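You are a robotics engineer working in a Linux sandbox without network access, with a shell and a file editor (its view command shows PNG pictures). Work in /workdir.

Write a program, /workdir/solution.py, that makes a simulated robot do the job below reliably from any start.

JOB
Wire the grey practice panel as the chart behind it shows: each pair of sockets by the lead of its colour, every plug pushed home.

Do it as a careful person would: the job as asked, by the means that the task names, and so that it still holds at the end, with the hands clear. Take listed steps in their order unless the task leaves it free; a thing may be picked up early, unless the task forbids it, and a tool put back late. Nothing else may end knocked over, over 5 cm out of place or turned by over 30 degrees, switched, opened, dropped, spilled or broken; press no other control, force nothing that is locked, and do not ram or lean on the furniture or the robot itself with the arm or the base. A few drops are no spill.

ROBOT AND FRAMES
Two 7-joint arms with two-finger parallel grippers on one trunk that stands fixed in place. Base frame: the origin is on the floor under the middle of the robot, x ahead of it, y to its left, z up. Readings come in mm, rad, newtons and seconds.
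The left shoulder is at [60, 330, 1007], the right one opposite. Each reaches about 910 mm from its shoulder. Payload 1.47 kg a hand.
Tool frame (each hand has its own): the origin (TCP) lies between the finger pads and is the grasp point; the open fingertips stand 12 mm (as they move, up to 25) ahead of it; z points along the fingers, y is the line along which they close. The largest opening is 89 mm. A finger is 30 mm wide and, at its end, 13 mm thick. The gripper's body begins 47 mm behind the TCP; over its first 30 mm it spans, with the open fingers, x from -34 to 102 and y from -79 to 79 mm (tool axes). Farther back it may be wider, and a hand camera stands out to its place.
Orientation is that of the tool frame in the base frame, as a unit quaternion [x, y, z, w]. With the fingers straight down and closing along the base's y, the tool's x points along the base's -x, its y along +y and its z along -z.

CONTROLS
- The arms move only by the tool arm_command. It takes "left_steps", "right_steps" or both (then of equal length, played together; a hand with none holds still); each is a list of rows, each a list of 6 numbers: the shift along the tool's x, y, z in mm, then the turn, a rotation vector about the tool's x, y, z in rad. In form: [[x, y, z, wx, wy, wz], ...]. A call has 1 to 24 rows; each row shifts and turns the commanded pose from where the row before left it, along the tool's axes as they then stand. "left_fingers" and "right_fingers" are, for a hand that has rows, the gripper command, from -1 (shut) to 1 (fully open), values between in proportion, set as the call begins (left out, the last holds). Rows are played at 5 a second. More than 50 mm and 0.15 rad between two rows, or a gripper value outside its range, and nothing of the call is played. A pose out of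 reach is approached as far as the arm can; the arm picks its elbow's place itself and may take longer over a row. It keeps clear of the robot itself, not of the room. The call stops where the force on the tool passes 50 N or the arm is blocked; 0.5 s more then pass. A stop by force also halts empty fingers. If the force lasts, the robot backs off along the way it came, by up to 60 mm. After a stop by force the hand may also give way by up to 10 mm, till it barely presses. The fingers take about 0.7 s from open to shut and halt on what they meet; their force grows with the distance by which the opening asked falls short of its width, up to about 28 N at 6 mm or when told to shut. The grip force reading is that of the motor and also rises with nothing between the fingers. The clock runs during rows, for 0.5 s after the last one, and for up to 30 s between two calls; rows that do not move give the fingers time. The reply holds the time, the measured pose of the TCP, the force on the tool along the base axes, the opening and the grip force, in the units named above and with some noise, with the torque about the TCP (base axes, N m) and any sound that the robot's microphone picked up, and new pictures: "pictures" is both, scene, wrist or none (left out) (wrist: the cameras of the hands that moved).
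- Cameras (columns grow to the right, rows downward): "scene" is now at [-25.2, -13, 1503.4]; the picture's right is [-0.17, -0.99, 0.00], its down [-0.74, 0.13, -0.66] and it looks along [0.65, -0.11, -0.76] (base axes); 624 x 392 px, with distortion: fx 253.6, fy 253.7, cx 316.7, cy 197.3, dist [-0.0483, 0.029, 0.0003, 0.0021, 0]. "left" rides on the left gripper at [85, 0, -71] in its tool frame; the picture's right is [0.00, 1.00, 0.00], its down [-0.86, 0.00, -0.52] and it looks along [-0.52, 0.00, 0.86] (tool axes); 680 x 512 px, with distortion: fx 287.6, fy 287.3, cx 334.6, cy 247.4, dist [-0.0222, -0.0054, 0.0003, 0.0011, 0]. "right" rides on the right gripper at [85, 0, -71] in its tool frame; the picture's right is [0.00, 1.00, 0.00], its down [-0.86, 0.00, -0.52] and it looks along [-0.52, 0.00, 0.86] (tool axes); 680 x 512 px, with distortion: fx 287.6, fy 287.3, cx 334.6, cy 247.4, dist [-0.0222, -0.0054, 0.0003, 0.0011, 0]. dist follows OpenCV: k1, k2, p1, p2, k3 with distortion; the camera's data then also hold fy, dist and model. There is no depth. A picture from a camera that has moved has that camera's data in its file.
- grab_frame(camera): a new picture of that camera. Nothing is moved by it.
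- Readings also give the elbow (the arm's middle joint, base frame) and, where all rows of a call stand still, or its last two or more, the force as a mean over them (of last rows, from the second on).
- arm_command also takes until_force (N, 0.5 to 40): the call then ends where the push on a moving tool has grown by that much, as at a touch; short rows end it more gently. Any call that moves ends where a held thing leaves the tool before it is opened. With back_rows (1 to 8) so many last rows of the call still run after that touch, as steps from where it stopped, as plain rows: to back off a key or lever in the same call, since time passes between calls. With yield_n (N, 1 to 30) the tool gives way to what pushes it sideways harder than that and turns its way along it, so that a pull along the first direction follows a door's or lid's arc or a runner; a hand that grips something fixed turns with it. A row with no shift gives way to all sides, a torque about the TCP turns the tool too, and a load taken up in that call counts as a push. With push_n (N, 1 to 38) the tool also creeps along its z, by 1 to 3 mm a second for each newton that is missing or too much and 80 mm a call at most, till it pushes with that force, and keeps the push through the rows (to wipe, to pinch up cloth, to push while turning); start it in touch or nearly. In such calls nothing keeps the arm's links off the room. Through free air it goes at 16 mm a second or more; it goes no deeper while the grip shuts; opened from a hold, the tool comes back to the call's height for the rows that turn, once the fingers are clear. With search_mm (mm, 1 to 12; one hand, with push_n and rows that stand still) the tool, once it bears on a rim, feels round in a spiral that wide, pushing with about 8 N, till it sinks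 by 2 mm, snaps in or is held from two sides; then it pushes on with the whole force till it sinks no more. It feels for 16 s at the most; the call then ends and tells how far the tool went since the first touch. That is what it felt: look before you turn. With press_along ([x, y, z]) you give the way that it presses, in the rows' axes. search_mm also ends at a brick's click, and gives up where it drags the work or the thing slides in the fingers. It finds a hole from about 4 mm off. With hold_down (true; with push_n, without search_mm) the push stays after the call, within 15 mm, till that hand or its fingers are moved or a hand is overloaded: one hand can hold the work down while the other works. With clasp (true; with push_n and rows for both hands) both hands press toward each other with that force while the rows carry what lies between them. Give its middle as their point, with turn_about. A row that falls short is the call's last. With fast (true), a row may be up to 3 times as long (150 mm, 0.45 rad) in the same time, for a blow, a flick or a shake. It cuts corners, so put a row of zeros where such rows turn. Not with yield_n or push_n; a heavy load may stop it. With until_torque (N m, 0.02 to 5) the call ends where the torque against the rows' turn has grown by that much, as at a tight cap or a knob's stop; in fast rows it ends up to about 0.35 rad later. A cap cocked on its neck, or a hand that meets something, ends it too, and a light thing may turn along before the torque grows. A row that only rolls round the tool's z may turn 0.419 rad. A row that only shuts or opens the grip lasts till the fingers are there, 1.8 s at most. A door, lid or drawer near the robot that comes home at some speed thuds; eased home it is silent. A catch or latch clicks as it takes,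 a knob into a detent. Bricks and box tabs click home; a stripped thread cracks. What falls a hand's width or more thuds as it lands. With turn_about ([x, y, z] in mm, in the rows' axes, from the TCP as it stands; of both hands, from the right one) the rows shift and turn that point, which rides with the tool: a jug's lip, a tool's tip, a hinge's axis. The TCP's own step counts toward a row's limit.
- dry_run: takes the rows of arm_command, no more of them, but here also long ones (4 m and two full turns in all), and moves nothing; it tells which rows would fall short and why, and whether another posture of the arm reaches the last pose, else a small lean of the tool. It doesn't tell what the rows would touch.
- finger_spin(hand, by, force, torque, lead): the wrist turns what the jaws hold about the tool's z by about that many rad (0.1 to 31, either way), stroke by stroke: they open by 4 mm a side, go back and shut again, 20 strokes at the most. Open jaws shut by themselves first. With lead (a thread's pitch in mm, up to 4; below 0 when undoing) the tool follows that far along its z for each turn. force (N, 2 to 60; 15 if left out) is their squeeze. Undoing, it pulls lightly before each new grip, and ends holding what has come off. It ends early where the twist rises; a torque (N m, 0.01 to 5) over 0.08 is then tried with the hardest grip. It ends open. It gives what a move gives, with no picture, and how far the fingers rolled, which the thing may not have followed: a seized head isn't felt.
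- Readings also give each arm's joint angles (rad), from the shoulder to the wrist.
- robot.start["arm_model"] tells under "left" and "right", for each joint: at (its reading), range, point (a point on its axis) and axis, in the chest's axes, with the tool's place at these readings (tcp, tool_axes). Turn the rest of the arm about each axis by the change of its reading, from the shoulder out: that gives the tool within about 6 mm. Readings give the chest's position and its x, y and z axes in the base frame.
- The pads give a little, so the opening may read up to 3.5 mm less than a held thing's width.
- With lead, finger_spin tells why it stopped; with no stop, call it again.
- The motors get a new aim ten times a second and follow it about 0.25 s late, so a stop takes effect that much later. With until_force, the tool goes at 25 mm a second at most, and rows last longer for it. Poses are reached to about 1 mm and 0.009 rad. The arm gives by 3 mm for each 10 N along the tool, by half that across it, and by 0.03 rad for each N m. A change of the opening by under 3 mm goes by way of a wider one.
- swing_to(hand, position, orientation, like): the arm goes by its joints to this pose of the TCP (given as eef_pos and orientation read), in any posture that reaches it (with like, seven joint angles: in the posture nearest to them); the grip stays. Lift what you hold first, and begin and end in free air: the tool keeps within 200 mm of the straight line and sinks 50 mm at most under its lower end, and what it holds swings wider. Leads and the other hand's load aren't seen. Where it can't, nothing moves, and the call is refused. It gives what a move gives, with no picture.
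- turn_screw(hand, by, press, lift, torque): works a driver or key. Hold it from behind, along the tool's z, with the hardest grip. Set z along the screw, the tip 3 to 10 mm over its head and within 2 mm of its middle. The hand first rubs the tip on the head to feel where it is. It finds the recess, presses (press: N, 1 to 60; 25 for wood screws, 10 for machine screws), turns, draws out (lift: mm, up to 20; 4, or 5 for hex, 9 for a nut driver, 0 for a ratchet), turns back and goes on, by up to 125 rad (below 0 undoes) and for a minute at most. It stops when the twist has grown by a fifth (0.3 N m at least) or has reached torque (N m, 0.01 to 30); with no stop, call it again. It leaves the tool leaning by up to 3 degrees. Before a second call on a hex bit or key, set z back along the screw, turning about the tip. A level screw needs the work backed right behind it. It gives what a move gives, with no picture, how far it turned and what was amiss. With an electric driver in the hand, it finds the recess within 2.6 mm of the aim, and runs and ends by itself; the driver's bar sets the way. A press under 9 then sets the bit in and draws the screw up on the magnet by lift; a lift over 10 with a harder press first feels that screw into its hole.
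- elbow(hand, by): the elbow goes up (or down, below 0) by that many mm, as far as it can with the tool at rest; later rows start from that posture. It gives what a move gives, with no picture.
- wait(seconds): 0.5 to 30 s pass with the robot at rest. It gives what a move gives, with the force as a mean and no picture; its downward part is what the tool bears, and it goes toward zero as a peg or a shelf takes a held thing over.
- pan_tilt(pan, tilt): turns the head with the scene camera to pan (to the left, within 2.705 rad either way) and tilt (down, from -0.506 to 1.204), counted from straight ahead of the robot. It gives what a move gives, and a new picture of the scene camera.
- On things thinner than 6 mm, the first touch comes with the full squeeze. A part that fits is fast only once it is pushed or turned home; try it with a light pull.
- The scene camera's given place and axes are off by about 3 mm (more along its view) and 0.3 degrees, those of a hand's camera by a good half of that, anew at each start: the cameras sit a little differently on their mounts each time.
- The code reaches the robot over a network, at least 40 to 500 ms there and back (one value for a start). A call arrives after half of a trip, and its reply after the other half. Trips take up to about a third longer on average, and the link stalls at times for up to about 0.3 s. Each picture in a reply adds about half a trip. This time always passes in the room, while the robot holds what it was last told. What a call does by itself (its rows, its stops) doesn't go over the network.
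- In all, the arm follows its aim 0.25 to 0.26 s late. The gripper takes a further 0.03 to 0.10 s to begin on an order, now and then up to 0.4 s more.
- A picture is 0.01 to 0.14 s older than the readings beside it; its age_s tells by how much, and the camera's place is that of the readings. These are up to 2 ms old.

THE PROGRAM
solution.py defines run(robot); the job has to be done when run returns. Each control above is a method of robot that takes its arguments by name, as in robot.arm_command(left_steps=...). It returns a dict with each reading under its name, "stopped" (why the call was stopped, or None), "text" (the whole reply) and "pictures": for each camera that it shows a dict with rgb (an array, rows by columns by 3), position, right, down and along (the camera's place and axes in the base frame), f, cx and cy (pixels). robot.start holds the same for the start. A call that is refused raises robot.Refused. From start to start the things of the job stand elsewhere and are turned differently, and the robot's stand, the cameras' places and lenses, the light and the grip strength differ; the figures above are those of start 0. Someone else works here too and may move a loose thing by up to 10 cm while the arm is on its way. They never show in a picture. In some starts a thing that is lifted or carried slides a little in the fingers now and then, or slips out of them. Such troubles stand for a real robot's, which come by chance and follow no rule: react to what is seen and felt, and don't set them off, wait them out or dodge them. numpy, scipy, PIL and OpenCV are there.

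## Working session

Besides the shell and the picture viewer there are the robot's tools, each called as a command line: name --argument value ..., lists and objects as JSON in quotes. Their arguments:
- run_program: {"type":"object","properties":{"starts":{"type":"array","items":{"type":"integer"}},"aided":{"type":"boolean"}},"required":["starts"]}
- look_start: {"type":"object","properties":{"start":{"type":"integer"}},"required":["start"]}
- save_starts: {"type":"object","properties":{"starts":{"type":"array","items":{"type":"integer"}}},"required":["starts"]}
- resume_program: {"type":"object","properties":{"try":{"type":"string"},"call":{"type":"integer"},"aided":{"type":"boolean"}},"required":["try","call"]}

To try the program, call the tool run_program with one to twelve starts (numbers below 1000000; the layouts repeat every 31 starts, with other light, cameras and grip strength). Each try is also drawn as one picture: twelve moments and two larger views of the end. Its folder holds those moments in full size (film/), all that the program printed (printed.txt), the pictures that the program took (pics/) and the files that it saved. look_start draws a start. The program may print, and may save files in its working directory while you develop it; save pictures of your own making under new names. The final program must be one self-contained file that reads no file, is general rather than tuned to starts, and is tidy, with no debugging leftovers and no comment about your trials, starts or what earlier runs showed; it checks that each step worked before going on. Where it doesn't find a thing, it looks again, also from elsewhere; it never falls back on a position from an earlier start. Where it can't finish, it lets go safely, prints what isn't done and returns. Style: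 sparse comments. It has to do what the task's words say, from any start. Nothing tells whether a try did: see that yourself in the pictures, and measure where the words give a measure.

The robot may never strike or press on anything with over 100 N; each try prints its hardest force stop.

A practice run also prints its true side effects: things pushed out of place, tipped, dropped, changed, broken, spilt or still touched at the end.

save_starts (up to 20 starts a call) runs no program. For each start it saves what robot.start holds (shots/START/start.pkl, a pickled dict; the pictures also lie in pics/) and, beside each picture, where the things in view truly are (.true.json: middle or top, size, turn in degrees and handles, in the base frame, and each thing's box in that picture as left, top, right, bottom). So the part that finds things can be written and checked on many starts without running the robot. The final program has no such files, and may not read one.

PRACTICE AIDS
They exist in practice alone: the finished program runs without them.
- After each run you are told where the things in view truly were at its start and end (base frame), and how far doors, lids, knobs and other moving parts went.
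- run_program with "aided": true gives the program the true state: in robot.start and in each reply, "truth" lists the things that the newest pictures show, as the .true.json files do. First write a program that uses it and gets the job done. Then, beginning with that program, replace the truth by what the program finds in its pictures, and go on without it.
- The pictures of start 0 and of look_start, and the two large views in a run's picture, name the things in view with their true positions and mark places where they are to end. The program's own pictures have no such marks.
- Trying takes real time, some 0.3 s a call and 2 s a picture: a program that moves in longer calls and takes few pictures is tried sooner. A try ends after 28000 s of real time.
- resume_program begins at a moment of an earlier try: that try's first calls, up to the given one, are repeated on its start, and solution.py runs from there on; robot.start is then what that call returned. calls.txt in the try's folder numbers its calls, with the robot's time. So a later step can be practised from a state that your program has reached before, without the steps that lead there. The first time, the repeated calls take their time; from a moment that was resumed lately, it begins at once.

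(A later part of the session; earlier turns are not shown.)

```bash
cd /workdir && cat p2_arm.py p3_plan.py
```

```text
SHOULDERS = {'left': np.array([60., 330.]), 'right': np.array([60., -330.])}
SHUT, OPEN = 0., 20.


def tool_axes(yaw, pitch=0.):
    """Fingers down and the camera behind them, then pitched forward and turned by yaw."""
    return Rotation.from_euler('ZY', [yaw, 180 - pitch], degrees=True).as_matrix()


class Pose:
    def __init__(self, point, yaw=0., pitch=0.):
        self.point, self.yaw, self.pitch = np.array(point, float), float(yaw), float(pitch)

    def shifted(self, shift):
        return Pose(self.point + shift, self.yaw, self.pitch)

    def at_height(self, z):
        return Pose([*self.point[:2], z], self.yaw, self.pitch)


class Hand:
    """One arm. Its yaw is counted without wrapping, as the wrist can turn more than half a turn."""

    def __init__(self, robot, side, readings):
        self.robot, self.side, self.readings = robot, side, readings
        self.outward = 1 if side == 'left' else -1
        self.mount = np.zeros(6)
        self.yaw = 0.

    def read(self, name):
        return self.readings[f'{self.side}_{name}']

    @property
    def axes(self):
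        return Rotation.from_quat(self.read('orientation')).as_matrix()

    @property
    def pose(self):
        _, across, along = self.axes.T
        yaw = self.yaw + wrap(heading_of(across) - 90 - self.yaw)
        return Pose(self.read('eef_pos'), yaw, np.degrees(np.arctan2(along @ direction(yaw), -along[2])))

    def rows(self, path, step, turn):
        last, axes, rows = self.pose, self.axes, []
        for goal in path:
            change = np.array([goal.yaw - last.yaw, goal.pitch - last.pitch])
            shift = goal.point - last.point
            count = int(np.ceil(max(np.linalg.norm(shift) / step, np.linalg.norm(change) / turn, .1)))
            for i in range(1, count + 1):
                new = tool_axes(*(change * i / count + [last.yaw, last.pitch]))
                rows.append([*(shift / count @ axes), *Rotation.from_matrix(axes.T @ new).as_rotvec()])
                axes = new
            last = goal
        return np.array(rows).reshape(-1, 6)

    def play(self, rows, opening=None, **options):
        for first in range(0, len(rows), 24):
            order = {f'{self.side}_steps': np.asarray(rows[first:first + 24], float).tolist()}
            if opening is not None:
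                order[f'{self.side}_fingers'] = opening / 44.5 - 1
            reply = self.robot.arm_command(**order, **options)
            self.readings.update(reply)
            self.yaw = self.pose.yaw
            if reply['stopped']:
                break
        return reply

    def move(self, *path, step=40., rest=1, opening=None, **options):
        """Follows the path; tells whether it got through without a stop."""
        rows = np.r_[self.rows(path, step, 6.5), np.zeros((rest, 6))]
        reply = self.play(rows, opening, **options)
        dev.moved(self, path[-1], reply, options)  #D
        return not reply['stopped']

    def settle(self, goal, within=1., **options):
        """Takes out what is left of the way to a pose."""
        for _ in range(3):
            turn = Rotation.from_matrix(self.axes.T @ tool_axes(goal.yaw, goal.pitch)).magnitude()
            if np.linalg.norm(self.pose.point - goal.point) < within and turn < .015:
                break
            if not self.move(goal, step=10, rest=0, **options):
                return False
        return np.linalg.norm(self.pose.point - goal.point) < within + 1.5

    def grip(self, opening):
        self.play(np.zeros((3, 6)), opening)
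        return self.read('grip_width')

    def reaches(self, *path):
        answer = self.robot.dry_run(**{f'{self.side}_steps': self.rows(path, 1000, 45).tolist()})
        dev.note('dry', self.side, answer['text'][:150])  #D
        return 'fall short' not in answer['text']

    def distance(self, point):
        return float(np.linalg.norm(point[:2] - SHOULDERS[self.side]))

    def yaw_for(self, point, heading):
        """The heading as a yaw on the side to which the wrist is free to turn."""
        bearing = heading_of(point[..., :2] - SHOULDERS[self.side])
        return bearing + self.outward * ((self.outward * (heading - bearing) + 32) % 360 - 32)

    def pulled_in(self, pose, reach=640.):
        """The pose, brought sideways toward the shoulder if it is too far from it."""
        ahead = pose.point[0] - SHOULDERS[self.side][0]
        room = np.sqrt(max(reach ** 2 - ahead ** 2, 0))
        middle = SHOULDERS[self.side][1]
        return pose.shifted([0, np.clip(pose.point[1], middle - room, middle + room) - pose.point[1], 0])

    def look(self):
        reply = self.robot.grab_frame(camera=self.side)
        dev.pic()  #D
        return View(reply['pictures'][self.side], self.pose.point, self.axes,
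                    max(self.read('grip_width'), 0), self.mount)

    def look_from(self, pose, opening=SHUT):
        self.move(pose, rest=3, opening=opening)
        return self.look()

    def rise(self, z=TABLE + 200):
        if self.pose.point[2] < z - 10:
            self.move(self.pose.at_height(z), step=25, rest=0)

    def park(self):
        home = Pose([330, 400 * self.outward, TABLE + 290])
        if np.linalg.norm(self.pose.point - home.point) > 25:
            self.rise()
            self.move(home, rest=0)


HOME = 13.                  # a plug's middle stands so far before the face when it is home
BACK, REACH = 8.5, 19.5     # the TCP's place behind and above a held plug's middle
TIP, PAD_HALF, PAD = 25., 15., 7.
CARRY = TABLE + 118


class Bench:
    """The work place: the table before the panel as first seen, between its tapes."""

    def __init__(self, panel, tapes):
        self.front, self.tapes, self.margin = panel, tapes, 15.

    def beyond(self, points):
        sides = [(points - point) @ normal for point, normal in self.tapes]
        return np.max(sides + [np.abs(self.front.local(points)[..., 1]) - 400], 0)


class Scene:
    """What a set of views shows of the leads."""

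    def __init__(self, views, panel, bench, wiring, snapped):
        self.views, self.panel, self.bench, self.wiring = views, panel, bench, wiring
        self.seated, self.loose, self.leads = {}, {}, {}
        for k, sockets in wiring.items():
            points, radii = trace_lead(views, panel, k, self.possible)
            self.leads[k], missing = points, 2
            for socket in sockets:
                plug = self.plug_in(socket, k, socket in snapped)
                if plug:
                    self.seated[socket], missing = plug, missing - 1
                    radii = radii * (plug.distance(points) > 9)
            self.loose[k] = find_plugs(views, panel, k, points, radii, missing) if missing else []
        self.plugs = [*self.seated.values(), *itertools.chain(*self.loose.values())]

    def possible(self, points):
        x, y, z = np.moveaxis(self.panel.local(points), -1, 0)
        ceiling = np.where(np.abs(y) < HALF_WIDTH + 25, np.clip(125 + .45 * x, 40, 150), 35)
        return (z < ceiling) & (x > -340) & (x < DEPTH + 40) & (self.bench.beyond(points) < self.bench.margin)

    def plug_in(self, socket, k, expected):
        """The plug of this colour in a socket, if there is one."""
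        ahead = self.panel.axes[0]
        centres = self.panel.socket(socket) - np.outer(HOME + np.arange(-2, 15), ahead)
        scores = outline_score(self.views, k, centres, np.tile(ahead, (len(centres), 1)), slack=5)
        plug = Plug(k, centres[scores.argmax()], ahead).refitted(self.views, (.05, .7, .7, .7, .7))
        if plug.score > .4 and np.abs(self.panel.axes @ (plug.centre - centres[0]))[1:].max() < 4:
            return plug
        plug, shown = Plug(k, centres[2], ahead), []
        for view in self.views:
            pixel = view.pixel(view.project(plug.at(np.linspace(REAR, FRONT - 4, 8)))[0])
            shown += list((view.label[pixel] == k)[~view.field(k)[1][pixel]])
        return plug if expected and (len(shown) < 5 or np.mean(shown) > .6) else None

    def gap(self, socket):
        return (self.panel.socket(socket) - self.seated[socket].centre) @ self.panel.axes[0] - HOME

    def play(self):
        """How far each seated plug stands out beyond the usual, where its front can be seen."""
        bands = {}
        for socket, plug in self.seated.items():
            found = [dark_band(view, self.panel, socket, plug.colour, aside)
                     for view in self.views for aside in (-2.5, 0, 2.5)]
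            found = [band for band in found if band is not None]
            if len(found) > 1:
                bands[socket] = np.median(found)
        usual = np.clip(np.median([1.1, *bands.values()]), .4, 1.5)
        return {socket: band - usual for socket, band in bands.items()}

    def others(self, k):
        return np.concatenate([points for colour, points in self.leads.items() if colour != k])

    def barrels(self, but=None):
        spines = [plug.at(np.arange(REAR - 3, FRONT, 4)) for plug in self.plugs if plug is not but]
        return np.concatenate(spines + [np.zeros((0, 3))])

    def pins(self, but=None):
        spines = [plug.at(np.arange(FRONT + 3, PIN, 2)) for plug in self.plugs if plug is not but]
        return np.concatenate(spines + [np.zeros((0, 3))])


def frame_of(pose):
    return np.array([direction(pose.yaw), direction(pose.yaw + 90), UP])


def about(pose, points):
    """The points near a pose as ahead of it, left of it, and their heights."""
    q = (points - pose.point * [1, 1, 0]) @ frame_of(pose).T
    return q[(np.abs(q[:, 0] + 30) < 140) & (np.abs(q[:, 1]) < 80)]


def crowding(points, places, half):
    """From 0 to 1, how far points reach into an upright shaft standing on each place."""
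    places = np.atleast_2d(places)
    inside = (half - np.abs(points[:, :2] - places[:, None, :2])).min(-1, initial=99)
    reach = np.clip(np.minimum(inside, points[:, 2] - places[:, None, 2]) / 3.5, 0, 1)
    return np.sort(np.c_[reach, np.zeros((len(places), 3))], 1)[:, -3:].mean(1)


def fouls_panel(panel, pose, shifts):
    """Whether the gripper would meet the panel or its upper plugs, at each shift from a pose."""
    axes = tool_axes(pose.yaw, pose.pitch)
    fingers = np.r_[grid((-15, 0, 15), (-17, 0, 17), [TIP]), grid((-9, 9), (-27, 27), [0])]
    body = grid(np.linspace(-34, 102, 6), np.linspace(-58, 58, 5), [-47])
    fingers, body = ((part @ axes.T + pose.point) + shifts[:, None] for part in (fingers, body))
    x, y, z = np.moveaxis(panel.local(body), -1, 0)
    upper_plugs = (x > ROWS[1][0] - 45) & (np.abs(y) < 2 * PITCH + 10) & (z < ROWS[1][1] + 9)
    return ((fingers[..., 2] < panel.floor(fingers, 3) - .5).any(1)
            | (upper_plugs | (body[..., 2] < panel.floor(body, 3) + 2)).any(1))


class Grip:
    """Where the fingers close on a lead, and the way in and out past the other cables."""

    def __init__(self, scene, k, target, heading, tilt=0., plug=None):
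        self.colour, self.target, self.plug, self.tether = k, target, plug, LENGTH
        panel, own = scene.panel, scene.leads[k]
        line = plug or Plug(k, target, direction(heading, tilt))
        own = own[line.distance(own, -45) > 9] if plug else own[np.linalg.norm(own - target, axis=1) > 24]
        soft = np.r_[scene.others(k), own, scene.pins(plug)]
        self.pose = Pose(target, heading, np.clip(tilt, -25, 25))
        half = np.array([PAD_HALF + 3, OPEN / 2 + PAD + 1.5])

        # The fingertips stop just above the table, or above a cable that lies flat under them.
        lying = crowding(about(self.pose, soft[soft[:, 2] < TABLE + 4.5]), [0, 0, 0], half - 1)[0] > .5
        lowest = panel.floor(target) + (4 if lying else 1 if plug else .3)
        along = tool_axes(heading, self.pose.pitch)[:, 2]
        clearance = -TIP * along[2] + PAD_HALF * abs(np.sin(np.radians(self.pose.pitch)))
        self.pose = self.pose.shifted(-along * max(REACH, (lowest + clearance - target[2]) / -along[2]))
        tips = self.pose.point[2] - clearance

        soft, own = about(self.pose, soft[soft[:, 2] >= TABLE + 4.5]), about(self.pose, own)
        hard = about(self.pose, scene.barrels(plug)) + [0, 0, 5]
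        low, high = max(tips, TABLE + 5), max(tips, line.at([REAR, FRONT])[:, 2].max() + BARREL + 2.5)
        entries = np.array([[0, 0, tips]])
        if plug:
            entries = np.r_[entries, grid(np.arange(-120, 50, 4), [0], [low]),
                            grid(np.arange(-60, 61, 6), np.arange(-42, 43, 6), [high])]
        shifts = np.c_[entries[:, :2], entries[:, 2] - tips] @ frame_of(self.pose)
        length = np.linalg.norm(entries[:, :2], axis=1)
        cost = crowding(soft, entries - [0, 0, 2.5], half) + 9 * fouls_panel(panel, self.pose, shifts)
        cost += .1 * (length > 0) + .003 * length + .1 * (entries[:, 0] > 0) + .1 * (entries[:, 2] > low)
        for level in np.unique(entries[:, 2]):
            cost[entries[:, 2] == level] += crowding(soft[soft[:, 2] < level + 1.5], [0, 0, tips - 2.5], half)
        swept = [entries * [share, share, 1] for share in np.linspace(0, 1, 5)]
        cost += 1.5 * np.max([crowding(hard, places, half + 2.5) for places in swept], 0)
        cost += .6 * np.max([crowding(own, places, half) for places in swept], 0)
        best = cost.argmin()
        self.cost = (cost[best] + 1.5 * crowding(hard, [0, 0, tips], half + 2.5)[0] + .15 * lying
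                     + 9 * fouls_panel(panel, self.pose, np.zeros((1, 3)))[0])
        self.entry = self.pose.shifted(shifts[best])
        self.over = self.pose.shifted(shifts[best, 2] * UP)

        # Before it is lifted, the plug is drawn back from under what hangs over its front.
        draws = np.arange(0, 45, 5.) * (plug is not None and entries[best, 0] <= 0)
        fronts = np.c_[entries[best, 0] + 26 - draws, 0 * draws + entries[best, 1], 0 * draws + target[2]]
        draw = draws[(crowding(soft, fronts, np.array([18, 11])) + .005 * draws).argmin()]
        self.exit = self.entry.shifted(UP - draw * direction(heading))

    def turn_to(self, yaw):
        self.pose.yaw = self.entry.yaw = self.over.yaw = self.exit.yaw = yaw
        return self


def grip_on(scene, plug):
    if abs(plug.tilt) < 4 and plug.centre[2] < TABLE + BARREL + 2:
        centre, tilt = np.r_[plug.centre[:2], TABLE + BARREL], 0.
    else:
        centre, tilt = plug.centre, plug.tilt
    target = centre - BACK * direction(plug.heading, tilt)
    return Grip(scene, plug.colour, target, plug.heading, tilt, plug)


def cable_grips(scene, k, plug):
    """Pinches on the cable near a loose plug or, if none is seen, far from the seated one."""
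    points, grips = scene.leads[k], []
    seated = [scene.seated[socket] for socket in scene.wiring[k] if socket in scene.seated]
    if plug:
        places = follow_cable(points, plug)
    else:
        places = [(LENGTH - way, place) for end in seated for way, place in follow_cable(points, end)]
    for way, place in places[::2]:
        near = points[np.linalg.norm(points - place, axis=1) < 13]
        if way > 150 or len(near) < 12 or any(other.distance(place) < 19 for other in seated + scene.loose[k]):
            continue
        _, spread, axes = np.linalg.svd(near - near.mean(0), full_matrices=False)
        if spread[1] < .3 * spread[0] and abs(axes[0, 2]) < .6:
            for along in (axes[0], -axes[0]):
                grips.append(Grip(scene, k, near.mean(0), float(heading_of(along))))
                grips[-1].cost += .005 * abs(way - 25)
                grips[-1].tether = LENGTH - way
    return grips


def free_spot(scene, grip, hands, socket, yaw=None):
    """Where to lay a plug down: in the clear, in the hands' reach, and within its lead's length."""
    front, k = scene.bench.front, grip.colour
    turns = np.arange(-60, 61, 30) + front.heading if yaw is None else [yaw]
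    trials = grid(np.arange(-190, -70, 12.), np.arange(-300, 301, 12.), turns)
    spots, axes = front.world(trials * [1, 1, 0]) * [1, 1, 0] + TABLE * UP, direction(trials[:, 2])
    spines = spots[:, None] + np.linspace(-30, 36, 6)[:, None] * axes[:, None]
    room = cKDTree(np.r_[scene.others(k), scene.barrels(), [UP]][:, :2]).query(spines[..., :2])[0].min(1)
    cost = 2 * np.clip(1 - room / 36, 0, 1) + 9 * (scene.bench.beyond(spines).max(1) > -20)
    cost += 9 * (scene.panel.floor(spines, 30) > TABLE).any(1) + .002 * np.abs(trials[:, 0] + 160)
    cost += .003 * np.abs(wrap(trials[:, 2] - front.heading))
    cost += .001 * np.linalg.norm(spots - scene.panel.socket(socket), axis=1)
    for hand in hands:
        cost += .05 * np.maximum(np.linalg.norm(spots[:, :2] - SHOULDERS[hand.side], axis=1) - 680, 0)
    for end in scene.wiring[k]:
        if end in scene.seated:
            span = np.linalg.norm(spots - 20 * axes - scene.seated[end].at(TAIL), axis=1)
            cost += .03 * np.maximum(span - grip.tether * 2 / 3, 0)
    cost += 9 * np.abs(hands[0].yaw_for(spots, trials[:, 2]) - trials[:, 2]) / 360 * (yaw is None)
    return Pose(spots[cost.argmin()], trials[cost.argmin(), 2])


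def way_to_socket(scene, k, near):
    """The shift aside at which a held plug comes down clear of the cables before its socket."""
    soft = about(near, scene.others(k))
    sides = np.arange(-36, 37, 4.)
    tips = near.point[2] - TIP
    cost = (crowding(soft, np.c_[0 * sides, sides, 0 * sides + tips], np.array([20, 17]))
            + crowding(soft, np.c_[0 * sides + 28, sides, 0 * sides + tips], np.array([16, 10]))
            + .1 * (sides != 0) + .006 * np.abs(sides))
    return sides[cost.argmin()] * direction(near.yaw + 90)


def disturbance(scene, k):
    """How much wiring this lead next would cover or sweep over the other loose plugs."""
    panel = scene.panel
    lower, upper = (panel.local(panel.socket(socket))[1] for socket in scene.wiring[k])
    own = np.mean([panel.local(plug.centre)[1] for plug in scene.loose[k]] or [lower])
    cost = 0.
    for plug in itertools.chain(*(plugs for colour, plugs in scene.loose.items() if colour != k)):
        x, y, _ = panel.local(plug.centre)
        cost += .2 * (x > -170 and min(lower, upper) - 15 < y < max(lower, upper) + 15)
        cost += .1 * (min(lower, own) < y < max(lower, own))
    return cost
```

```bash
cd /workdir && cat p4_job.py devlib.py build.py
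```

```text
SURVEY = (((-150, 100, 220), 15), ((-150, -100, 220), 15), ((-45, 0, 220), -10))
TURNED = (((-160, 100, 220), -28, 15), ((-160, -100, 220), 28, 15), ((-60, 0, 220), 0, 0),
          ((-70, 0, 140), 0, 10))
LIGHT, PULL, PUSH = 4., 4., 13.     # N


class Unfinished(Exception):
    pass


class Move:
    """A hand takes a lead by a grip, toward a socket; if not direct, it only lays it down nearer."""

    def __init__(self, cost, hand, grip, socket, direct):
        self.cost, self.hand, self.grip, self.socket, self.direct = cost, hand, grip, socket, direct


class Job:
    def __init__(self, robot):
        readings = dict(robot.start)
        self.hands = [Hand(robot, side, readings) for side in SHOULDERS]
        self.hand = self.hands[1]
        self.panel = self.markings = self.bench = self.scene = None
        self.wiring, self.snapped, self.pushed, self.failures = {}, set(), [], []
        self.aside, self.unchecked = 0., set()

    def use(self, hand):
        for other in self.hands:
            if other is not hand:
                other.park()
        self.hand = hand
        return hand

    def nearest(self, point):
        return min(self.hands, key=lambda hand: hand.distance(point))

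    def find_panel(self):
        for y in (0, -220, 220):
            hand = self.use(self.hands[int(y < 0)] if y else self.hand)
            view = hand.look_from(Pose([420, y, TABLE + 230], 0, 20))
            score, panel = search_panel([view], np.arange(440, 780, 2.5), y + np.arange(-300, 300, 2.5),
                                        np.arange(-30, 31.))
            if score > 4:
                self.panel = fit_panel([view], panel, lift=.3)[0]
                return
        raise Unfinished('the panel was not found')

    def set_up(self):
        self.find_panel()
        for hand in sorted(self.hands, key=lambda hand: hand is not self.hand):
            views = self.calibrate(self.use(hand))
        self.bench = Bench(self.panel, find_tapes(views[:3], self.panel))
        self.markings = Markings(views, self.panel)
        for x, y, z in ((-110, 0, 360), (-150, 60, 400), (-80, -60, 340), (-180, 0, 330)):
            self.wiring = read_chart(self.look([x, y, z], 0, 55))
            if self.wiring:
                return
        raise Unfinished('the chart could not be read')

    def look(self, place, yaw, pitch):
        pose = Pose(self.panel.world(place), self.panel.heading + yaw, pitch)
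        return self.hand.look_from(self.hand.pulled_in(pose))

    def calibrate(self, hand):
        for _ in range(3):
            views = [self.look(*pose) for pose in TURNED]
            mount, panel, misfit = fit_mount(views, self.panel)
            dev.note('mount', hand.side, mount[:3], mount[3:] * 100, misfit, panel.world([65, 0, 0]), panel.heading)  #D
            if misfit < .3:
                hand.mount, self.panel = mount, panel
                for view in views:
                    view.origin, view.axes = view.mounted(mount)
                return views
            self.find_panel()
        raise Unfinished('the sockets could not be measured')

    def follow_panel(self, views):
        likeness, panel = self.markings.follow(views, self.panel)
        if likeness < .8:
            likeness, panel = self.markings.search(views, self.panel)
        dev.note('  likeness', likeness)  #D
        if likeness > .7:
            self.panel = panel

    def survey(self, aside, back=0.):
        poses = [Pose(self.panel.world([x - back, y + aside, z]), self.panel.heading, pitch)
                 for (x, y, z), pitch in SURVEY]
        if max(self.hand.distance(pose.point) for pose in poses) > 720:
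            self.use(self.nearest(poses[2].point))
        hand = self.hand
        shift = max((hand.pulled_in(pose, 670).point - pose.point for pose in poses), key=np.linalg.norm)
        poses[:2] = sorted(poses[:2], key=lambda pose: abs(pose.point[1] - hand.pose.point[1]))
        views = [hand.look_from(pose.shifted(shift)) for pose in poses]
        for view in views:
            view.hide_tapes(self.bench.tapes)
        self.follow_panel(views)
        self.scene = scene = Scene(views, self.panel, self.bench, self.wiring, self.snapped)
        play = scene.play()
        self.snapped = {socket for socket in scene.seated if scene.gap(socket) < 3.5
                        and (play[socket] < .7 if socket in play else socket in self.snapped)}
        self.unchecked &= set(SOCKETS) - set(play)
        dev.note('SURVEY', self.panel.world([65, 0, 0]), self.panel.heading, 'seated', ' '.join('%d%d:%.1f/%.1f/%.2f' % (*s, play.get(s, np.nan), self.scene.gap(s), p.score) for s, p in self.scene.seated.items()))  #D
        dev.note('  loose', ' '.join('%s(%d,%d,%.1f h%d t%d %.2f)' % (COLOURS[p.colour][0], *self.panel.local(p.centre), p.heading, p.tilt, p.score) for ps in self.scene.loose.values() for p in ps))  #D
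        dev.store('scene', panel=[*self.panel.origin, self.panel.heading], mounts={h.side: h.mount for h in self.hands}, tapes=self.bench.tapes, front=[*self.bench.front.origin, self.bench.front.heading], snapped=set(self.snapped), wiring=self.wiring, leads=self.scene.leads, plugs=[(p.colour, p.centre, p.axis, p.score) for p in self.scene.plugs])  #D

    def open_ends(self):
        return [(k, socket) for k, sockets in self.wiring.items() for socket in sockets
                if socket not in self.snapped]

    def moves(self):
        """All that could be done next, the best first. A lead's lower plug goes in before its upper."""
        scene, moves = self.scene, []
        for k, (lower, upper) in self.wiring.items():
            empty = [socket for socket in (lower, upper) if socket not in scene.seated]
            if not empty:
                continue
            base = disturbance(scene, k) + 1.5 if len(empty) == 2 else 0
            grips = [grip_on(scene, plug) for plug in scene.loose[k]]
            leftmost = max(grips, key=lambda grip: grip.target[1], default=None)
            for grip in grips:
                crossed = len(grips) == 2 and (grip is leftmost) != (lower[1] < upper[1])
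                cost = base + .15 * crossed + 1.5 * max(.75 - grip.plug.score, 0)
                if abs(grip.plug.tilt) < 28:
                    moves += self.by_each_hand(cost, grip, empty[0], True)
                moves += self.by_each_hand(cost + .6 + abs(grip.plug.tilt) / 100, grip, empty[0], False)
            for plug in scene.loose[k] or [None]:
                for grip in cable_grips(scene, k, plug):
                    moves += self.by_each_hand(base + (.9 if plug else 1.8), grip, empty[0], False)
        return sorted((move for move in moves if move.cost < 9), key=lambda move: move.cost)

    def by_each_hand(self, cost, grip, socket, direct):
        cost += grip.cost + .7 * sum(k == grip.colour and np.linalg.norm(place - grip.target) < 12
                                     for k, place in self.failures)
        moves = []
        for hand in self.hands:
            reach = hand.distance(grip.pose.point)
            if direct:
                reach = max(reach, hand.distance(self.seat(socket).point))
            turn = abs(hand.yaw_for(grip.pose.point, grip.pose.yaw))
            if reach < 760:
                moves.append(Move(cost + max(reach - 640, 0) / 500 + .3 * (reach > 715) + turn / 500
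                                  + .05 * (hand is not self.hand), hand, grip, socket, direct))
        return moves

    def seat(self, socket, reach=REACH):
        """The hand's pose with a held plug home in a socket."""
        return Pose(self.panel.socket(socket) + [-HOME - BACK, 0, reach] @ self.panel.axes, self.panel.heading)

    def feasible(self, move):
        hand = self.use(move.hand)
        grip = move.grip.turn_to(hand.yaw_for(move.grip.pose.point, move.grip.pose.yaw))
        path = [grip.entry.at_height(TABLE + 200), grip.entry, grip.pose, grip.exit.at_height(CARRY)]
        if move.direct:
            seat = self.seat(move.socket)
            path += [seat.at_height(CARRY + 25), seat.shifted(8 * self.panel.axes[0])]
        return hand.reaches(*path)

    def work(self):
        looks = itertools.cycle([(170, 0), (-170, 0), (0, 70), (0, 0)])
        idle = 0
        self.survey(0)
        for _ in range(45):
            if not self.open_ends():
                if not self.unchecked or idle > 2:
                    return
                idle += 1
                self.survey(np.clip(self.panel.local(self.panel.socket(min(self.unchecked)))[1], -100, 100)
                            + 45 * (idle - 2))
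                continue
            proud = [socket for _, socket in self.open_ends() if socket in self.scene.seated
                     and self.pushed.count(socket) < 3]
            if proud:
                self.push_again(proud[0])
            else:
                move = next((move for move in self.moves()[:12] if self.feasible(move)), None)
                if move is None or (move.cost > 1.7 and not move.grip.plug and not idle):
                    idle += 1
                    if idle > 8:
                        raise Unfinished('no way to take the remaining plugs was found')
                    self.bench.margin = 15 if idle <= 4 else 130
                    self.survey(*next(looks))
                    continue
                idle = 0
                self.carry_out(move)
            self.unchecked = set(SOCKETS)
            self.survey(self.aside)
        raise Unfinished('too many tries')

    def carry_out(self, move):
        hand, k = move.hand, move.grip.colour
        dev.note('MOVE', COLOURS[k], move.socket, hand.side, 'direct' if move.direct else 'shift', 'plug' if move.grip.plug else 'cable', move.cost, self.panel.local(move.grip.target), 'yaw %.0f' % move.grip.pose.yaw)  #D
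        rest = [plug for plug in self.scene.loose[k] if plug is not move.grip.plug]
        rest = rest or [plug for colour, plugs in self.scene.loose.items() if colour != k for plug in plugs]
        self.aside = np.clip(.5 * np.mean([self.panel.local(plug.centre)[1] for plug in rest] or [0]), -110, 110)
        grip = self.look_closer(move)
        done = grip is not None and self.take(grip)
        if done:
            reach = float((grip.target - hand.pose.point) @ hand.axes[:, 2])
            firm = move.direct and 11.5 < hand.read('grip_width') < 14.2
            done = self.plug_in(grip, move.socket, reach) if firm else self.lay_aside(grip, move.socket, reach)
        if not done:
            dev.note('FAILED')  #D
            self.failures.append((k, (grip or move.grip).target))
        self.let_go()

    def look_closer(self, move):
        """The grip as planned again with a view from above it; None if the lead is no longer there."""
        hand, grip, views = move.hand, move.grip, list(self.scene.views)
        k = grip.colour
        for _ in range(2):
            above = Pose([*grip.pose.point[:2], max(CARRY, grip.pose.point[2] + 70)], grip.pose.yaw)
            hand.move(above.at_height(max(above.point[2], TABLE + 190)), rest=0, opening=OPEN)
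            views.append(hand.look_from(above, OPEN))
            views[-1].hide_tapes(self.bench.tapes)
            self.scene = Scene(views, self.panel, self.bench, self.wiring, self.snapped)
            if grip.plug:
                grips = [grip_on(self.scene, plug) for plug in self.scene.loose[k]
                         if outline_score(views[-1:], k, plug.centre, plug.axis, slack=5) > .3]
            else:
                grips = [new for plug in self.scene.loose[k] or [None] for new in cable_grips(self.scene, k, plug)]
            grips = [new for new in grips if np.linalg.norm(new.target - grip.target) < 20 and new.cost < 9]
            if not grips:
                return None
            new = min(grips, key=lambda new: new.cost + np.linalg.norm(new.target - grip.target) / 20
                      + abs(wrap(new.pose.yaw - grip.pose.yaw)) / 90)
            turn = wrap(new.pose.yaw - grip.pose.yaw)
            dev.note('  closer', new.target - grip.target, 'turn', float(turn), 'pitch', new.pose.pitch, 'cost', float(grip.cost), float(new.cost), 'entry', frame_of(new.pose) @ (new.entry.point - new.pose.point), 'exit', frame_of(new.pose) @ (new.exit.point - new.pose.point), 'z', new.pose.point[2], new.plug and new.plug.score)  #D
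            if new.cost > grip.cost + .6:
                return None
            grip = new.turn_to(grip.pose.yaw + turn)
            if abs(turn) < 12:
                return grip
            if not hand.reaches(grip.entry, grip.pose):
                return None
        return None

    def take(self, grip):
        hand = self.hand
        above = grip.entry.at_height(hand.pose.point[2])
        ready = grip.entry.at_height(max(grip.entry.point[2], grip.pose.point[2] + 17))
        if not (hand.move(above, ready, rest=0, until_force=LIGHT) and hand.settle(ready, until_force=LIGHT)):
            return False
        hand.move(grip.entry, grip.over, grip.pose, step=10, rest=0, until_force=LIGHT)
        if np.linalg.norm(hand.pose.point - grip.pose.point) < 4:
            width = hand.grip(SHUT)
            dev.note('  width', width)  #D
            if (4 < width < 14.6) if grip.plug else (.8 < width < 6):
                return True
            hand.grip(OPEN)
        if np.linalg.norm((hand.pose.point - grip.entry.point)[:2]) > 4:
            hand.move(hand.pose.at_height(grip.over.point[2]), grip.entry, rest=0, until_force=LIGHT)
        return False

    def carry(self, grip, *path):
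        """Draws the held lead out and along the path. Where it catches, it is brought back."""
        hand = self.hand
        height = max(CARRY, grip.pose.point[2] + 40)
        lifted = Pose([*grip.exit.point[:2], height], grip.exit.yaw)
        clear = lifted.shifted(-max(self.panel.local(lifted.point)[0] + 60, 0) * self.panel.axes[0])
        path = [grip.over.shifted(UP), grip.exit, lifted, clear, *path]
        caught = sum(k == grip.colour for k, _ in self.failures)
        if hand.move(*path, rest=0, until_force=min(PULL + caught / 2, 7)) and self.holds():
            return True
        if self.holds():
            here = hand.pose
            if np.linalg.norm((here.point - grip.exit.point)[:2]) > 30 and here.point[2] > height - 45:
                hand.move(here.at_height(max(height, here.point[2])), clear, lifted, rest=0, until_force=PULL + 3)
            hand.move(Pose([*hand.pose.point[:2], grip.pose.point[2]], hand.pose.yaw, grip.pose.pitch),
                      rest=0, until_force=LIGHT)
        return False

    def holds(self):
        return self.hand.read('grip_width') > .8

    def spot_for(self, grip, socket, reach):
        hands = [self.hand, self.nearest(self.seat(socket).point)]
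        yaw = None if grip.plug else self.hand.pose.yaw
        spot = free_spot(self.scene, grip, hands, socket, yaw)
        dev.note('  spot', self.panel.local(spot.point), spot.yaw)  #D
        return spot.at_height(TABLE + max(TIP + 1, reach + (BARREL if grip.plug else CABLE)))

    def lay_aside(self, grip, socket, reach):
        spot = self.spot_for(grip, socket, reach)
        if not self.carry(grip, spot.at_height(CARRY)):
            return False
        self.hand.move(spot, rest=0, until_force=LIGHT)
        return True

    def plug_in(self, grip, socket, reach):
        hand, panel, k = self.hand, self.panel, grip.colour
        ahead = panel.axes[0]
        near = self.seat(socket, reach).shifted(-23 * ahead)
        down = near.shifted(way_to_socket(self.scene, k, near))
        above = down.at_height(max(CARRY, near.point[2] + 22))
        dev.note('  side', panel.axes @ (down.point - near.point), 'reach', reach)  #D

        # If the other plug will be dragged along, it is led round the cables that hang before the panel.
        detour = []
        if any(np.linalg.norm(plug.centre - near.point) > 260 for plug in self.scene.loose[k]):
            detour = [Pose(panel.world([-195, panel.local(pose.point)[1], CARRY - TABLE]), pose.yaw)
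                      for pose in (grip.exit, above)]
        if not self.carry(grip, *detour, above):
            return False
        if hand.move(down, near, rest=1, until_force=PULL) and self.holds():
            hand.settle(near, until_force=PULL)
            offset = self.check_hold(k, socket, reach)
            if offset is not None and self.find_hole(socket, near.shifted(offset)):
                return True
        if self.holds():
            spot = self.spot_for(grip, socket, reach)
            hand.move(near, down, above, spot.at_height(CARRY), rest=0, until_force=PULL + 3)
            hand.move(hand.pose.at_height(spot.point[2]), rest=0, until_force=LIGHT)
        return False

    def check_hold(self, k, socket, reach):
        """The shift that lines the pin up with its socket; None if the plug or the panel has moved."""
        hand = self.hand
        hand.play(np.zeros((1, 6)))
        view = hand.look()
        meant = Plug(k, hand.pose.point + hand.axes @ [-BACK, 0, reach], -hand.axes[:, 0])
        held = meant.refitted([view], (.1, .1, .6, 2, .6))
        panel, agreeing = fit_panel([view], self.panel, lift=20)
        moved = self.panel.axes @ (panel.socket(socket) - self.panel.socket(socket))
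        slipped = self.panel.axes @ (held.centre - meant.centre)
        dev.note('  hold', slipped, 'tilt', held.tilt, 'score', held.score, 'rims', agreeing, moved)  #D
        if held.score < .25 or np.linalg.norm(slipped) > 7 or (agreeing > 25 and np.linalg.norm(moved) > 6):
            return None
        return self.panel.axes[1] * moved[1] * (agreeing > 25)

    def push(self, socket, line, force):
        """Pushes along a socket's line; tells how far short of home the hand then is."""
        hand, ahead = self.hand, self.panel.axes[0]
        home = self.seat(socket).point
        goal = line.shifted(ahead * ((home - line.point) @ ahead + 14))
        reply = hand.play(hand.rows([goal], 2, 6.5), until_force=force)
        dev.moved(hand, goal, reply, force)  #D
        short = float((home - hand.pose.point) @ ahead)
        dev.note('  push', short, self.panel.axes @ (hand.pose.point - line.point))  #D
        if 'snap' in reply['text'] and short < 8:
            self.snapped.add(socket)
        return short

    def find_hole(self, socket, near):
        hand = self.hand
        for left, up in ((0, 0), (0, 2.7), (0, -2.7), (2.7, 0), (-2.7, 0), (0, 5.4), (0, -5.4)):
            line = near.shifted([0, left, up] @ self.panel.axes)
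            hand.settle(line, until_force=PULL)
            short = self.push(socket, line, PUSH)
            if socket not in self.snapped and -6 < short < 9 and self.holds():
                short = self.push(socket, hand.pose, PUSH)
            if socket in self.snapped or -6 < short < 9:
                return True
            hand.move(line, step=5, rest=0)
            if short <= -6 or not self.holds():
                break
        return False

    def push_again(self, socket):
        """Takes a plug that stands in its socket once more and pushes it home."""
        ahead, plug = self.panel.axes[0], self.scene.seated[socket]
        plug.centre = self.panel.socket(socket) - (HOME + 1 + max(self.scene.gap(socket), 0)) * ahead
        grip = Grip(self.scene, plug.colour, plug.centre - BACK * ahead, self.panel.heading, 0, plug)
        hand = self.use(self.nearest(grip.pose.point))
        dev.note('PUSH AGAIN', socket, grip.cost, frame_of(grip.pose) @ (grip.entry.point - grip.pose.point))  #D
        hand.move(grip.entry.at_height(TABLE + 190), rest=0, opening=OPEN)
        if self.take(grip):
            self.push(socket, hand.pose, PUSH)
        self.pushed.append(socket)
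        self.let_go()

    def let_go(self):
        hand = self.hand
        if hand.read('grip_width') < OPEN - 3:
            hand.grip(OPEN)
        for _ in range(3):
            here = hand.pose
            if here.point[2] > CARRY + 30 or hand.move(here.shifted(45 * UP), rest=0, until_force=LIGHT):
                break
            hand.move(here.shifted(-12 * direction(here.yaw)), rest=0, opening=OPEN + 10, until_force=LIGHT)
        hand.rise()

    def finish(self):
        if self.hand.pose.point[2] < TABLE + 150:
            self.let_go()
        self.hand.park()


def run(robot):
    job = Job(robot)
    try:
        job.set_up()
        job.work()
        print('All ten plugs are home.')
    except (Unfinished, robot.Refused) as trouble:
        left = [f'{COLOURS[k]} in {("lower", "upper")[row]} socket {col + 1}' for k, (row, col) in job.open_ends()]
        print(f'Stopped: {trouble}. Not done: {", ".join(left) or "all leads"}.')
    job.finish()


import pickle, time as _time
class Dev:
    def __init__(s): s.calls=[]; s.lines=[]; s.npic=0; s.keep=[]; s.t=0
    def note(s,*a):
        with np.printoptions(precision=1,suppress=True):
            s.lines.append(f'[{len(s.calls)} t{s.t:.0f} p{s.npic}] '+' '.join(f'{x:.2f}' if isinstance(x,float) else str(x) for x in a))
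    def pic(s): s.npic+=1
    def store(s,kind,**k): s.keep.append((kind,len(s.calls),s.npic,k))
    def moved(s,h,goal,r,options):
        p=h.pose; extra=[l for l in r['text'].split('\n') if not l.startswith(('left','right','chest','head','time_s'))]
        s.note('  mv',h.side[0],goal.point,'%.0f'%goal.yaw,'err',p.point-goal.point,'%.1f'%(p.yaw-goal.yaw),'F',np.array(r.get(h.side+'_mean force',r[h.side+'_ft_force'])),'w',r[h.side+'_grip_width'],options or '',(r['stopped'] or '')[:70],str(extra)[:150] if extra else '')
    def save(s):
        open('notes.txt','w').write('\n'.join(s.lines)+'\n'); pickle.dump((s.calls,s.keep),open('log.pkl','wb'))
dev=Dev()
class Proxy:
    def __init__(s,r): s._r=r; s.start=r.start; s.Refused=r.Refused; dev.keep.append(('start',0,0,{k:v for k,v in r.start.items() if k!='pictures'}))
    def __getattr__(s,n):
        def f(**k):
            r=getattr(s._r,n)(**k); dev.t=r.get('time_s',dev.t)
            dev.calls.append((n,k,{a:b for a,b in r.items() if a!='pictures'})); return r
        return f
_run=run
def run(robot):
    import traceback
    try: _run(Proxy(robot))
    except Exception:
        dev.note(traceback.format_exc()); print(traceback.format_exc())
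    finally: dev.save()
import sys,re
parts=['p1_vis.py','p2_arm.py']+[a for a in sys.argv[1:] if a.endswith('.py')]
if len(parts)==2: parts+=['p3_plan.py','p4_job.py']
s=''.join(open(p).read() for p in parts)
if 'final' in sys.argv: s=''.join(l for l in s.splitlines(True) if not l.rstrip().endswith('#D'))
else: s+=open('devlib.py').read()
open('solution.py','w').write(s)
compile(s,'solution.py','exec'); print(len(s.splitlines()),'lines')
```

```bash
cd /workdir && cat sm.py nt.sh mp.py rp.py pv.py t13.py t14.py ed.py; ls; ls runs; ls runs/012_start0
```

```text
import sys,glob,re,os,pickle,numpy as np
for d in sorted(glob.glob(f'runs/{sys.argv[1]}_*'),key=lambda d:int(d.split('start')[1])):
    if not os.path.exists(d+'/notes.txt'): print(d,'no notes'); continue
    L=open(d+'/notes.txt').read().split('\n'); o=[]
    for l in L:
        m=re.match(r'\[(\d+) t(\d+) p(\d+)\] (.*)',l)
        if not m: continue
        b=m[4]
        if b.startswith('MOVE'):
            w=b.split(); o.append(f" {w[1][0]}{'LU'[int(w[2][1])]}{'' if w[5]=='direct' else '~'+w[6][0]}"+(f'@{m[3]}' if w[5]!='direct' else '')); p=m[3]; n=0
        elif b.startswith('FAILED'): o.append(f'!({p})')
        elif b.startswith('PUSH AGAIN'): o.append(f' PA{b[12]}{b[15]}@{m[3]}')
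        elif b.startswith('  push'):
            if float(b.split()[1])>8: o.append('^')
        elif b.startswith('Traceback'): o.append(' CRASH')
        elif b.startswith('  likeness') and float(b.split()[1])<.8: o.append(f' LK{b.split()[1]}@{m[3]}')
        t=m[2]
    print(d[9:],f't{t}',''.join(o),'|',open(d+'/printed.txt').read().strip()[-60:].replace('All ten plugs are home.','OK'))
#!/bin/bash
# nt.sh run p0 p1 [all]
awk -v a=$2 -v b=$3 '{split($3,q,/[p\]]/); if (q[2]+0>=a && q[2]+0<=b) print}' runs/$1/notes.txt | grep -v -e ' dry .* every row' -e likeness | sed -e "s/{'until_force': \([0-9.]*\)}/uf\1/" -e 's/stopped in row \([0-9]*\) ([a-z]* hand): the force on the tool changed.*/STOP r\1/' -e 's/  */ /g' -e 's/ t[0-9]* p/ p/' | (if [ -z "$4" ]; then awk '!/ mv / || /STOP|stopped|heard/'; else cat; fi) | cut -c1-230
import sys
from rp import *
def maps(name,ps=None,cols=4,sc=.56):
    r=Run(name); ims=[]; L=open(f'runs/{name}/notes.txt').read().split('\n')
    for _,n,p,rec in r.scenes:
        if ps and not (ps[0]<=p<=ps[1]): continue
        P=M.Panel(*rec['panel']); plugs=[M.Plug(*g) for g in rec['plugs']]
        W,H=int(620*sc),int(380*sc); im=np.full((H,W,3),40,np.uint8)
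        def px(Q):
            q=P.local(np.array(Q,float)); return (int((310-q[1])*sc),int((90-q[0])*sc))
        for x0,x1 in((0,65),(65,130)): cv2.rectangle(im,px(P.world([x0,180,0])),px(P.world([x1,-180,0])),(130,130,130),1)
        for x in (-100,-200): cv2.line(im,px(P.world([x,400,0])),px(P.world([x,-400,0])),(70,70,70),1)
        pts=sorted([(q[2],k,q) for k in range(5) for q in rec['leads'][k]],key=lambda t:t[0])
        for z,k,q in pts: cv2.circle(im,px(q),0 if z<749 else 1,tuple(int(v) for v in PAL[k]),-1)
        for g in plugs:
            cv2.line(im,px(g.at(-17.)),px(g.at(11.)),tuple(int(v) for v in PAL[g.colour]),int(10*sc)); cv2.line(im,px(g.at(13.)),px(g.at(29.)),(255,255,255),1)
        nx=[l for l in L if f' p{p}] ' in l and ('MOVE' in l or 'AGAIN' in l)]
        t=''
        if nx:
            w=nx[0].split('] ',1)[1].split(); t=' '.join(w[1:8]) if w[0]=='MOVE' else ' '.join(w[:4])
            if w[0]=='MOVE':
                q=np.array(nx[0].split('[')[2].split(']')[0].split(),float); cv2.circle(im,px(P.world(q)),8,(255,255,255),1)
        cv2.putText(im,f'{p} {t}',(2,12),0,.4,(255,255,255),1); im[:,-1]=120; im[-1]=120
        ims.append(im)
    return ims
if __name__=='__main__':
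    ims=[]
    for a in sys.argv[1:]:
        n,*ps=a.split(':'); ims+=maps(n,[int(x) for x in ps] or None)
        while len(ims)%4: ims.append(np.zeros_like(ims[0]))
    sheet(ims,4,1,flip=False)
import importlib.util,sys,os,subprocess
from dv import *
def load():
    src=''.join(open(p).read() for p in ['p1_vis.py','p2_arm.py','p3_plan.py','p4_job.py'])+open('devlib.py').read()
    open('/tmp/M.py','w').write(src)
    sp=importlib.util.spec_from_file_location('M','/tmp/M.py'); M=importlib.util.module_from_spec(sp); sp.loader.exec_module(M); return M
M=load()
class Run:
    def __init__(s,name):
        s.name=name; s.calls,s.keep=calls(name); s.pics=wrist(name); s.scenes=[k for k in s.keep if k[0]=='scene']
        s.grabs=[i for i,c in enumerate(s.calls) if c[0]=='grab_frame']
    def readings(s,n):
        r=dict(s.keep[0][3])
        for c in s.calls[:n]: r.update(c[2])
        return r
    def view(s,p,rec=None):
        "p: 1-based picture number"
        rec=rec or s.scenes[0][3]; i=s.grabs[p-1]; side=s.calls[i][1]['camera']; r=s.readings(i)
        c=loadpic(s.pics[p-1]); R=M.Rotation.from_quat(r[side+'_orientation']).as_matrix()
        v=M.View(c,np.array(r[side+'_eef_pos'],float),R,max(r[side+'_grip_width'],0),rec['mounts'][side]); v.raw=c['rgb']; v.side=side
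        v.hide_tapes(rec['tapes']); return v
    def rec(s,p): return min(s.scenes,key=lambda k:abs(k[2]-p))
    def truth(s,n):
        for c in s.calls[:n][::-1]:
            if c[2].get('truth'): return c[2]['truth']
    def job(s,p,extra=0):
        _,n,p,rec=s.rec(p)
        class Rb: start=s.readings(n)
        j=M.Job(Rb); j.panel=M.Panel(*rec['panel']); j.bench=M.Bench(M.Panel(*rec['front']),rec['tapes']); j.wiring=rec['wiring']; j.snapped=set(rec['snapped'])
        j.views=[s.view(q,rec) for q in range(p-2,p+1+extra)]
        j.hand=[h for h in j.hands if h.side==j.views[0].side][0]
        j.scene=M.Scene(j.views,j.panel,j.bench,j.wiring,j.snapped); j.n=n
        return j
def show(j,out='v/a.png',sc=1.0):
    a=np.hstack([cv2.resize(drawplugs(v,j.scene.plugs)[::-1,::-1],None,fx=sc,fy=sc)[:,:,:] for v in j.views[:2]])
    m=mapimg(M,j.panel,[j.scene.leads[k] for k in range(5)],j.scene.plugs,sc=.9)
    b=cv2.resize(drawplugs(j.views[-1],j.scene.plugs)[::-1,::-1],None,fx=sc,fy=sc)
    m=cv2.resize(m,(b.shape[1],b.shape[0]))
    cv2.imwrite(out,np.vstack([a,np.hstack([b,m])])[:,:,::-1])
if __name__=='__main__':
    r=Run(sys.argv[1]); j=r.job(int(sys.argv[2]),int(sys.argv[3]) if len(sys.argv)>3 else 0); show(j)
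    for ps in j.scene.loose.values():
        for p in ps:
            g=M.grip_on(j.scene,p); print(M.COLOURS[p.colour],j.panel.local(p.centre).round(1),'h%.0f t%.0f s%.2f cost %.2f'%(p.heading,p.tilt,p.score,g.cost))
    for m in j.moves()[:6]: print('%.2f'%m.cost,M.COLOURS[m.grip.colour],m.hand.side,m.direct,bool(m.grip.plug),j.panel.local(m.grip.target).round(0))
import sys
from dv import *
w=wrist(sys.argv[1]); ps=[int(a) for a in sys.argv[4:]]
sheet([loadpic(w[p-1])['rgb'] for p in ps],int(sys.argv[2]),float(sys.argv[3]),names=[str(p) for p in ps])
from dv import *
import re,sys
for d in sorted(glob.glob(f'runs/{sys.argv[1]}_*')):
    L=open(d+'/notes.txt').read().split('\n'); c,k=calls(d[5:]); cur=None
    for i,l in enumerate(L):
        if 'MOVE' in l: mv=l.split('MOVE')[1][:22]
        if '  side' in l: reach=l.split('reach')[1]
        if '  hold' in l:
            ps=[]
            for m in L[i+1:]:
                if 'SURVEY' in m: break
                if '  push' in m:
                    n=int(m[1:].split()[0]); ps.append('%s%s'%(m.split()[4],'S' if 'snap' in c[n-1][2]['text'] else ''))
            if len(sys.argv)>2 or len(ps)!=1 or 'S' not in ps[0]: print(d[14:],l.split(']')[0].split()[-1],mv,reach,l.split('hold')[1].replace('  ',' '),ps)
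from rp import *
import re,sys
np.set_printoptions(precision=1,suppress=True,linewidth=200)
rows=[]
for d in sorted(glob.glob(f'runs/{sys.argv[1]}_*')):
    r=Run(d[5:]); L=open(d+'/notes.txt').read().split('\n'); c=r.calls
    for i,l in enumerate(L):
        if 'MOVE' in l: w=l.split('MOVE')[1].split(); col=w[0]; sock=(int(w[1][1]),int(w[2][0])); side=w[3]
        if '  side' in l: reach=float(l.split('reach')[1])
        if '  hold' in l:
            n=int(l[1:].split()[0]); p=int(l.split(']')[0].split('p')[1]); rd=r.readings(n); tcp=np.array(rd[side+'_eef_pos']); R=M.Rotation.from_quat(rd[side+'_orientation']).as_matrix()
            rec=[s for s in r.scenes if s[2]<p][-1][3]; P=M.Panel(*rec['panel']); S=P.socket(sock)
            T=[t for t in c[n-1][2]['truth'] if t['name']==col+' plug']
            if not T: continue
            t=min(T,key=lambda t:np.linalg.norm(np.array(t['centre'])-tcp)); tc=np.array(t['centre'])
            meant=tcp+R@[-M.BACK,0,reach]
            nxt=[s for s in r.scenes if s[2]>p]
            tt=None
            for cc in c[n:nxt[0][1]] if nxt else []:
                if cc[0]=='grab_frame':
                    for t2 in cc[2]['truth']:
                        if t2['name']==col+' plug' and np.linalg.norm(np.array(t2['centre'])-S+13*P.axes[0])<8: tt=np.array(t2['centre'])
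            m=[m for m in L[i+1:] if '  push' in m or 'SURVEY' in m][0]
            if 'push' not in m or tt is None: continue
            n2=int(m[1:].split()[0]); ok=float(m.split()[4])<9
            tcp2=np.array(c[n2-1][2][side+'_eef_pos']); tcp1=np.array(r.readings(n2-1)[side+'_eef_pos'])
            vis=np.array(l.split('hold [')[1].split(']')[0].split(),float); rim=np.array(l.split('[')[-1].split(']')[0].split(),float)
            rows.append([ok,*(P.axes@(tc-meant)),*vis,*(P.axes@(tt-S))[1:],*rim[1:],*(P.axes@(tc-tcp+tcp1-tt))[1:],*(P.axes@(tc-tcp+tcp2-tt))[1:],t['tilt']-90])
            if not ok: print(d[14:],p,side[0],'true-meant',np.array(rows[-1][1:4]),'vis',vis,'sock true-est',np.array(rows[-1][7:9]),'rim',rim[1:],'miss before',np.array(rows[-1][11:13]),'after',np.array(rows[-1][13:15]),t['tilt'],t['yaw'],round(P.heading))
A=np.array(rows); print(len(A))
for ok in (1,0): print(ok,A[A[:,0]==ok].mean(0),'\n ',A[A[:,0]==ok].std(0))
print('corr y',np.corrcoef(A[:,2],A[:,5])[0,1],np.std(A[:,2]),np.std(A[:,2]-A[:,5]),'sock',np.std(A[:,7]),np.std(A[:,7]-A[:,9]),'both',np.std(A[:,2]-A[:,7]),np.std(A[:,2]-A[:,7]+A[:,9]),np.std(A[:,2]-A[:,7]+A[:,9]-A[:,5]))
print('ok |y|',np.sort(np.abs(A[A[:,0]==1,11]))[-10:],'z',np.sort(A[A[:,0]==1,12])[[0,1,2,3,4,-5,-4,-3,-2,-1]])
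def sub(f,a,b):
    s=open(f).read(); assert s.count(a)==1,(f,a,s.count(a)); open(f,'w').write(s.replace(a,b))
def between(f,a,b,new):
    s=open(f).read(); assert s.count(a)==1,(f,a,s.count(a)); i=s.index(a); j=s.index(b,i); open(f,'w').write(s[:i]+new+s[j:])
build.py
devlib.py
dv.py
e1.py
e2.py
e3.py
e4.py
e5.py
e6.py
ed.py
geo.py
lib0.py
mont.py
mp.py
nt.sh
p1_vis.py
p2_arm.py
p3_plan.py
p4_job.py
pics
pv.py
rp.py
runs
shots
sm.py
solution.py
start0
t1.py
t10.py
t11.py
t12.py
t13.py
t14.py
t15.py
t2.py
t3.py
t4.py
t5.py
t6.py
t7.py
t8.py
t9.py
tile.py
v
002_start1
004_start2
005_start2
006_start2
007_start11
008_start0
008_start10
008_start13
008_start14
008_start16
008_start19
008_start20
008_start27
008_start29
008_start3
008_start4
008_start6
009_start11
009_start20
010_start12
010_start16
010_start18
010_start3
011_start11
011_start16
012_start0
012_start1
012_start10
012_start12
012_start2
012_start3
012_start4
012_start5
012_start6
012_start7
012_start8
012_start9
calls.txt
film
film.png
log.pkl
notes.txt
pics
printed.txt
solution.py
```

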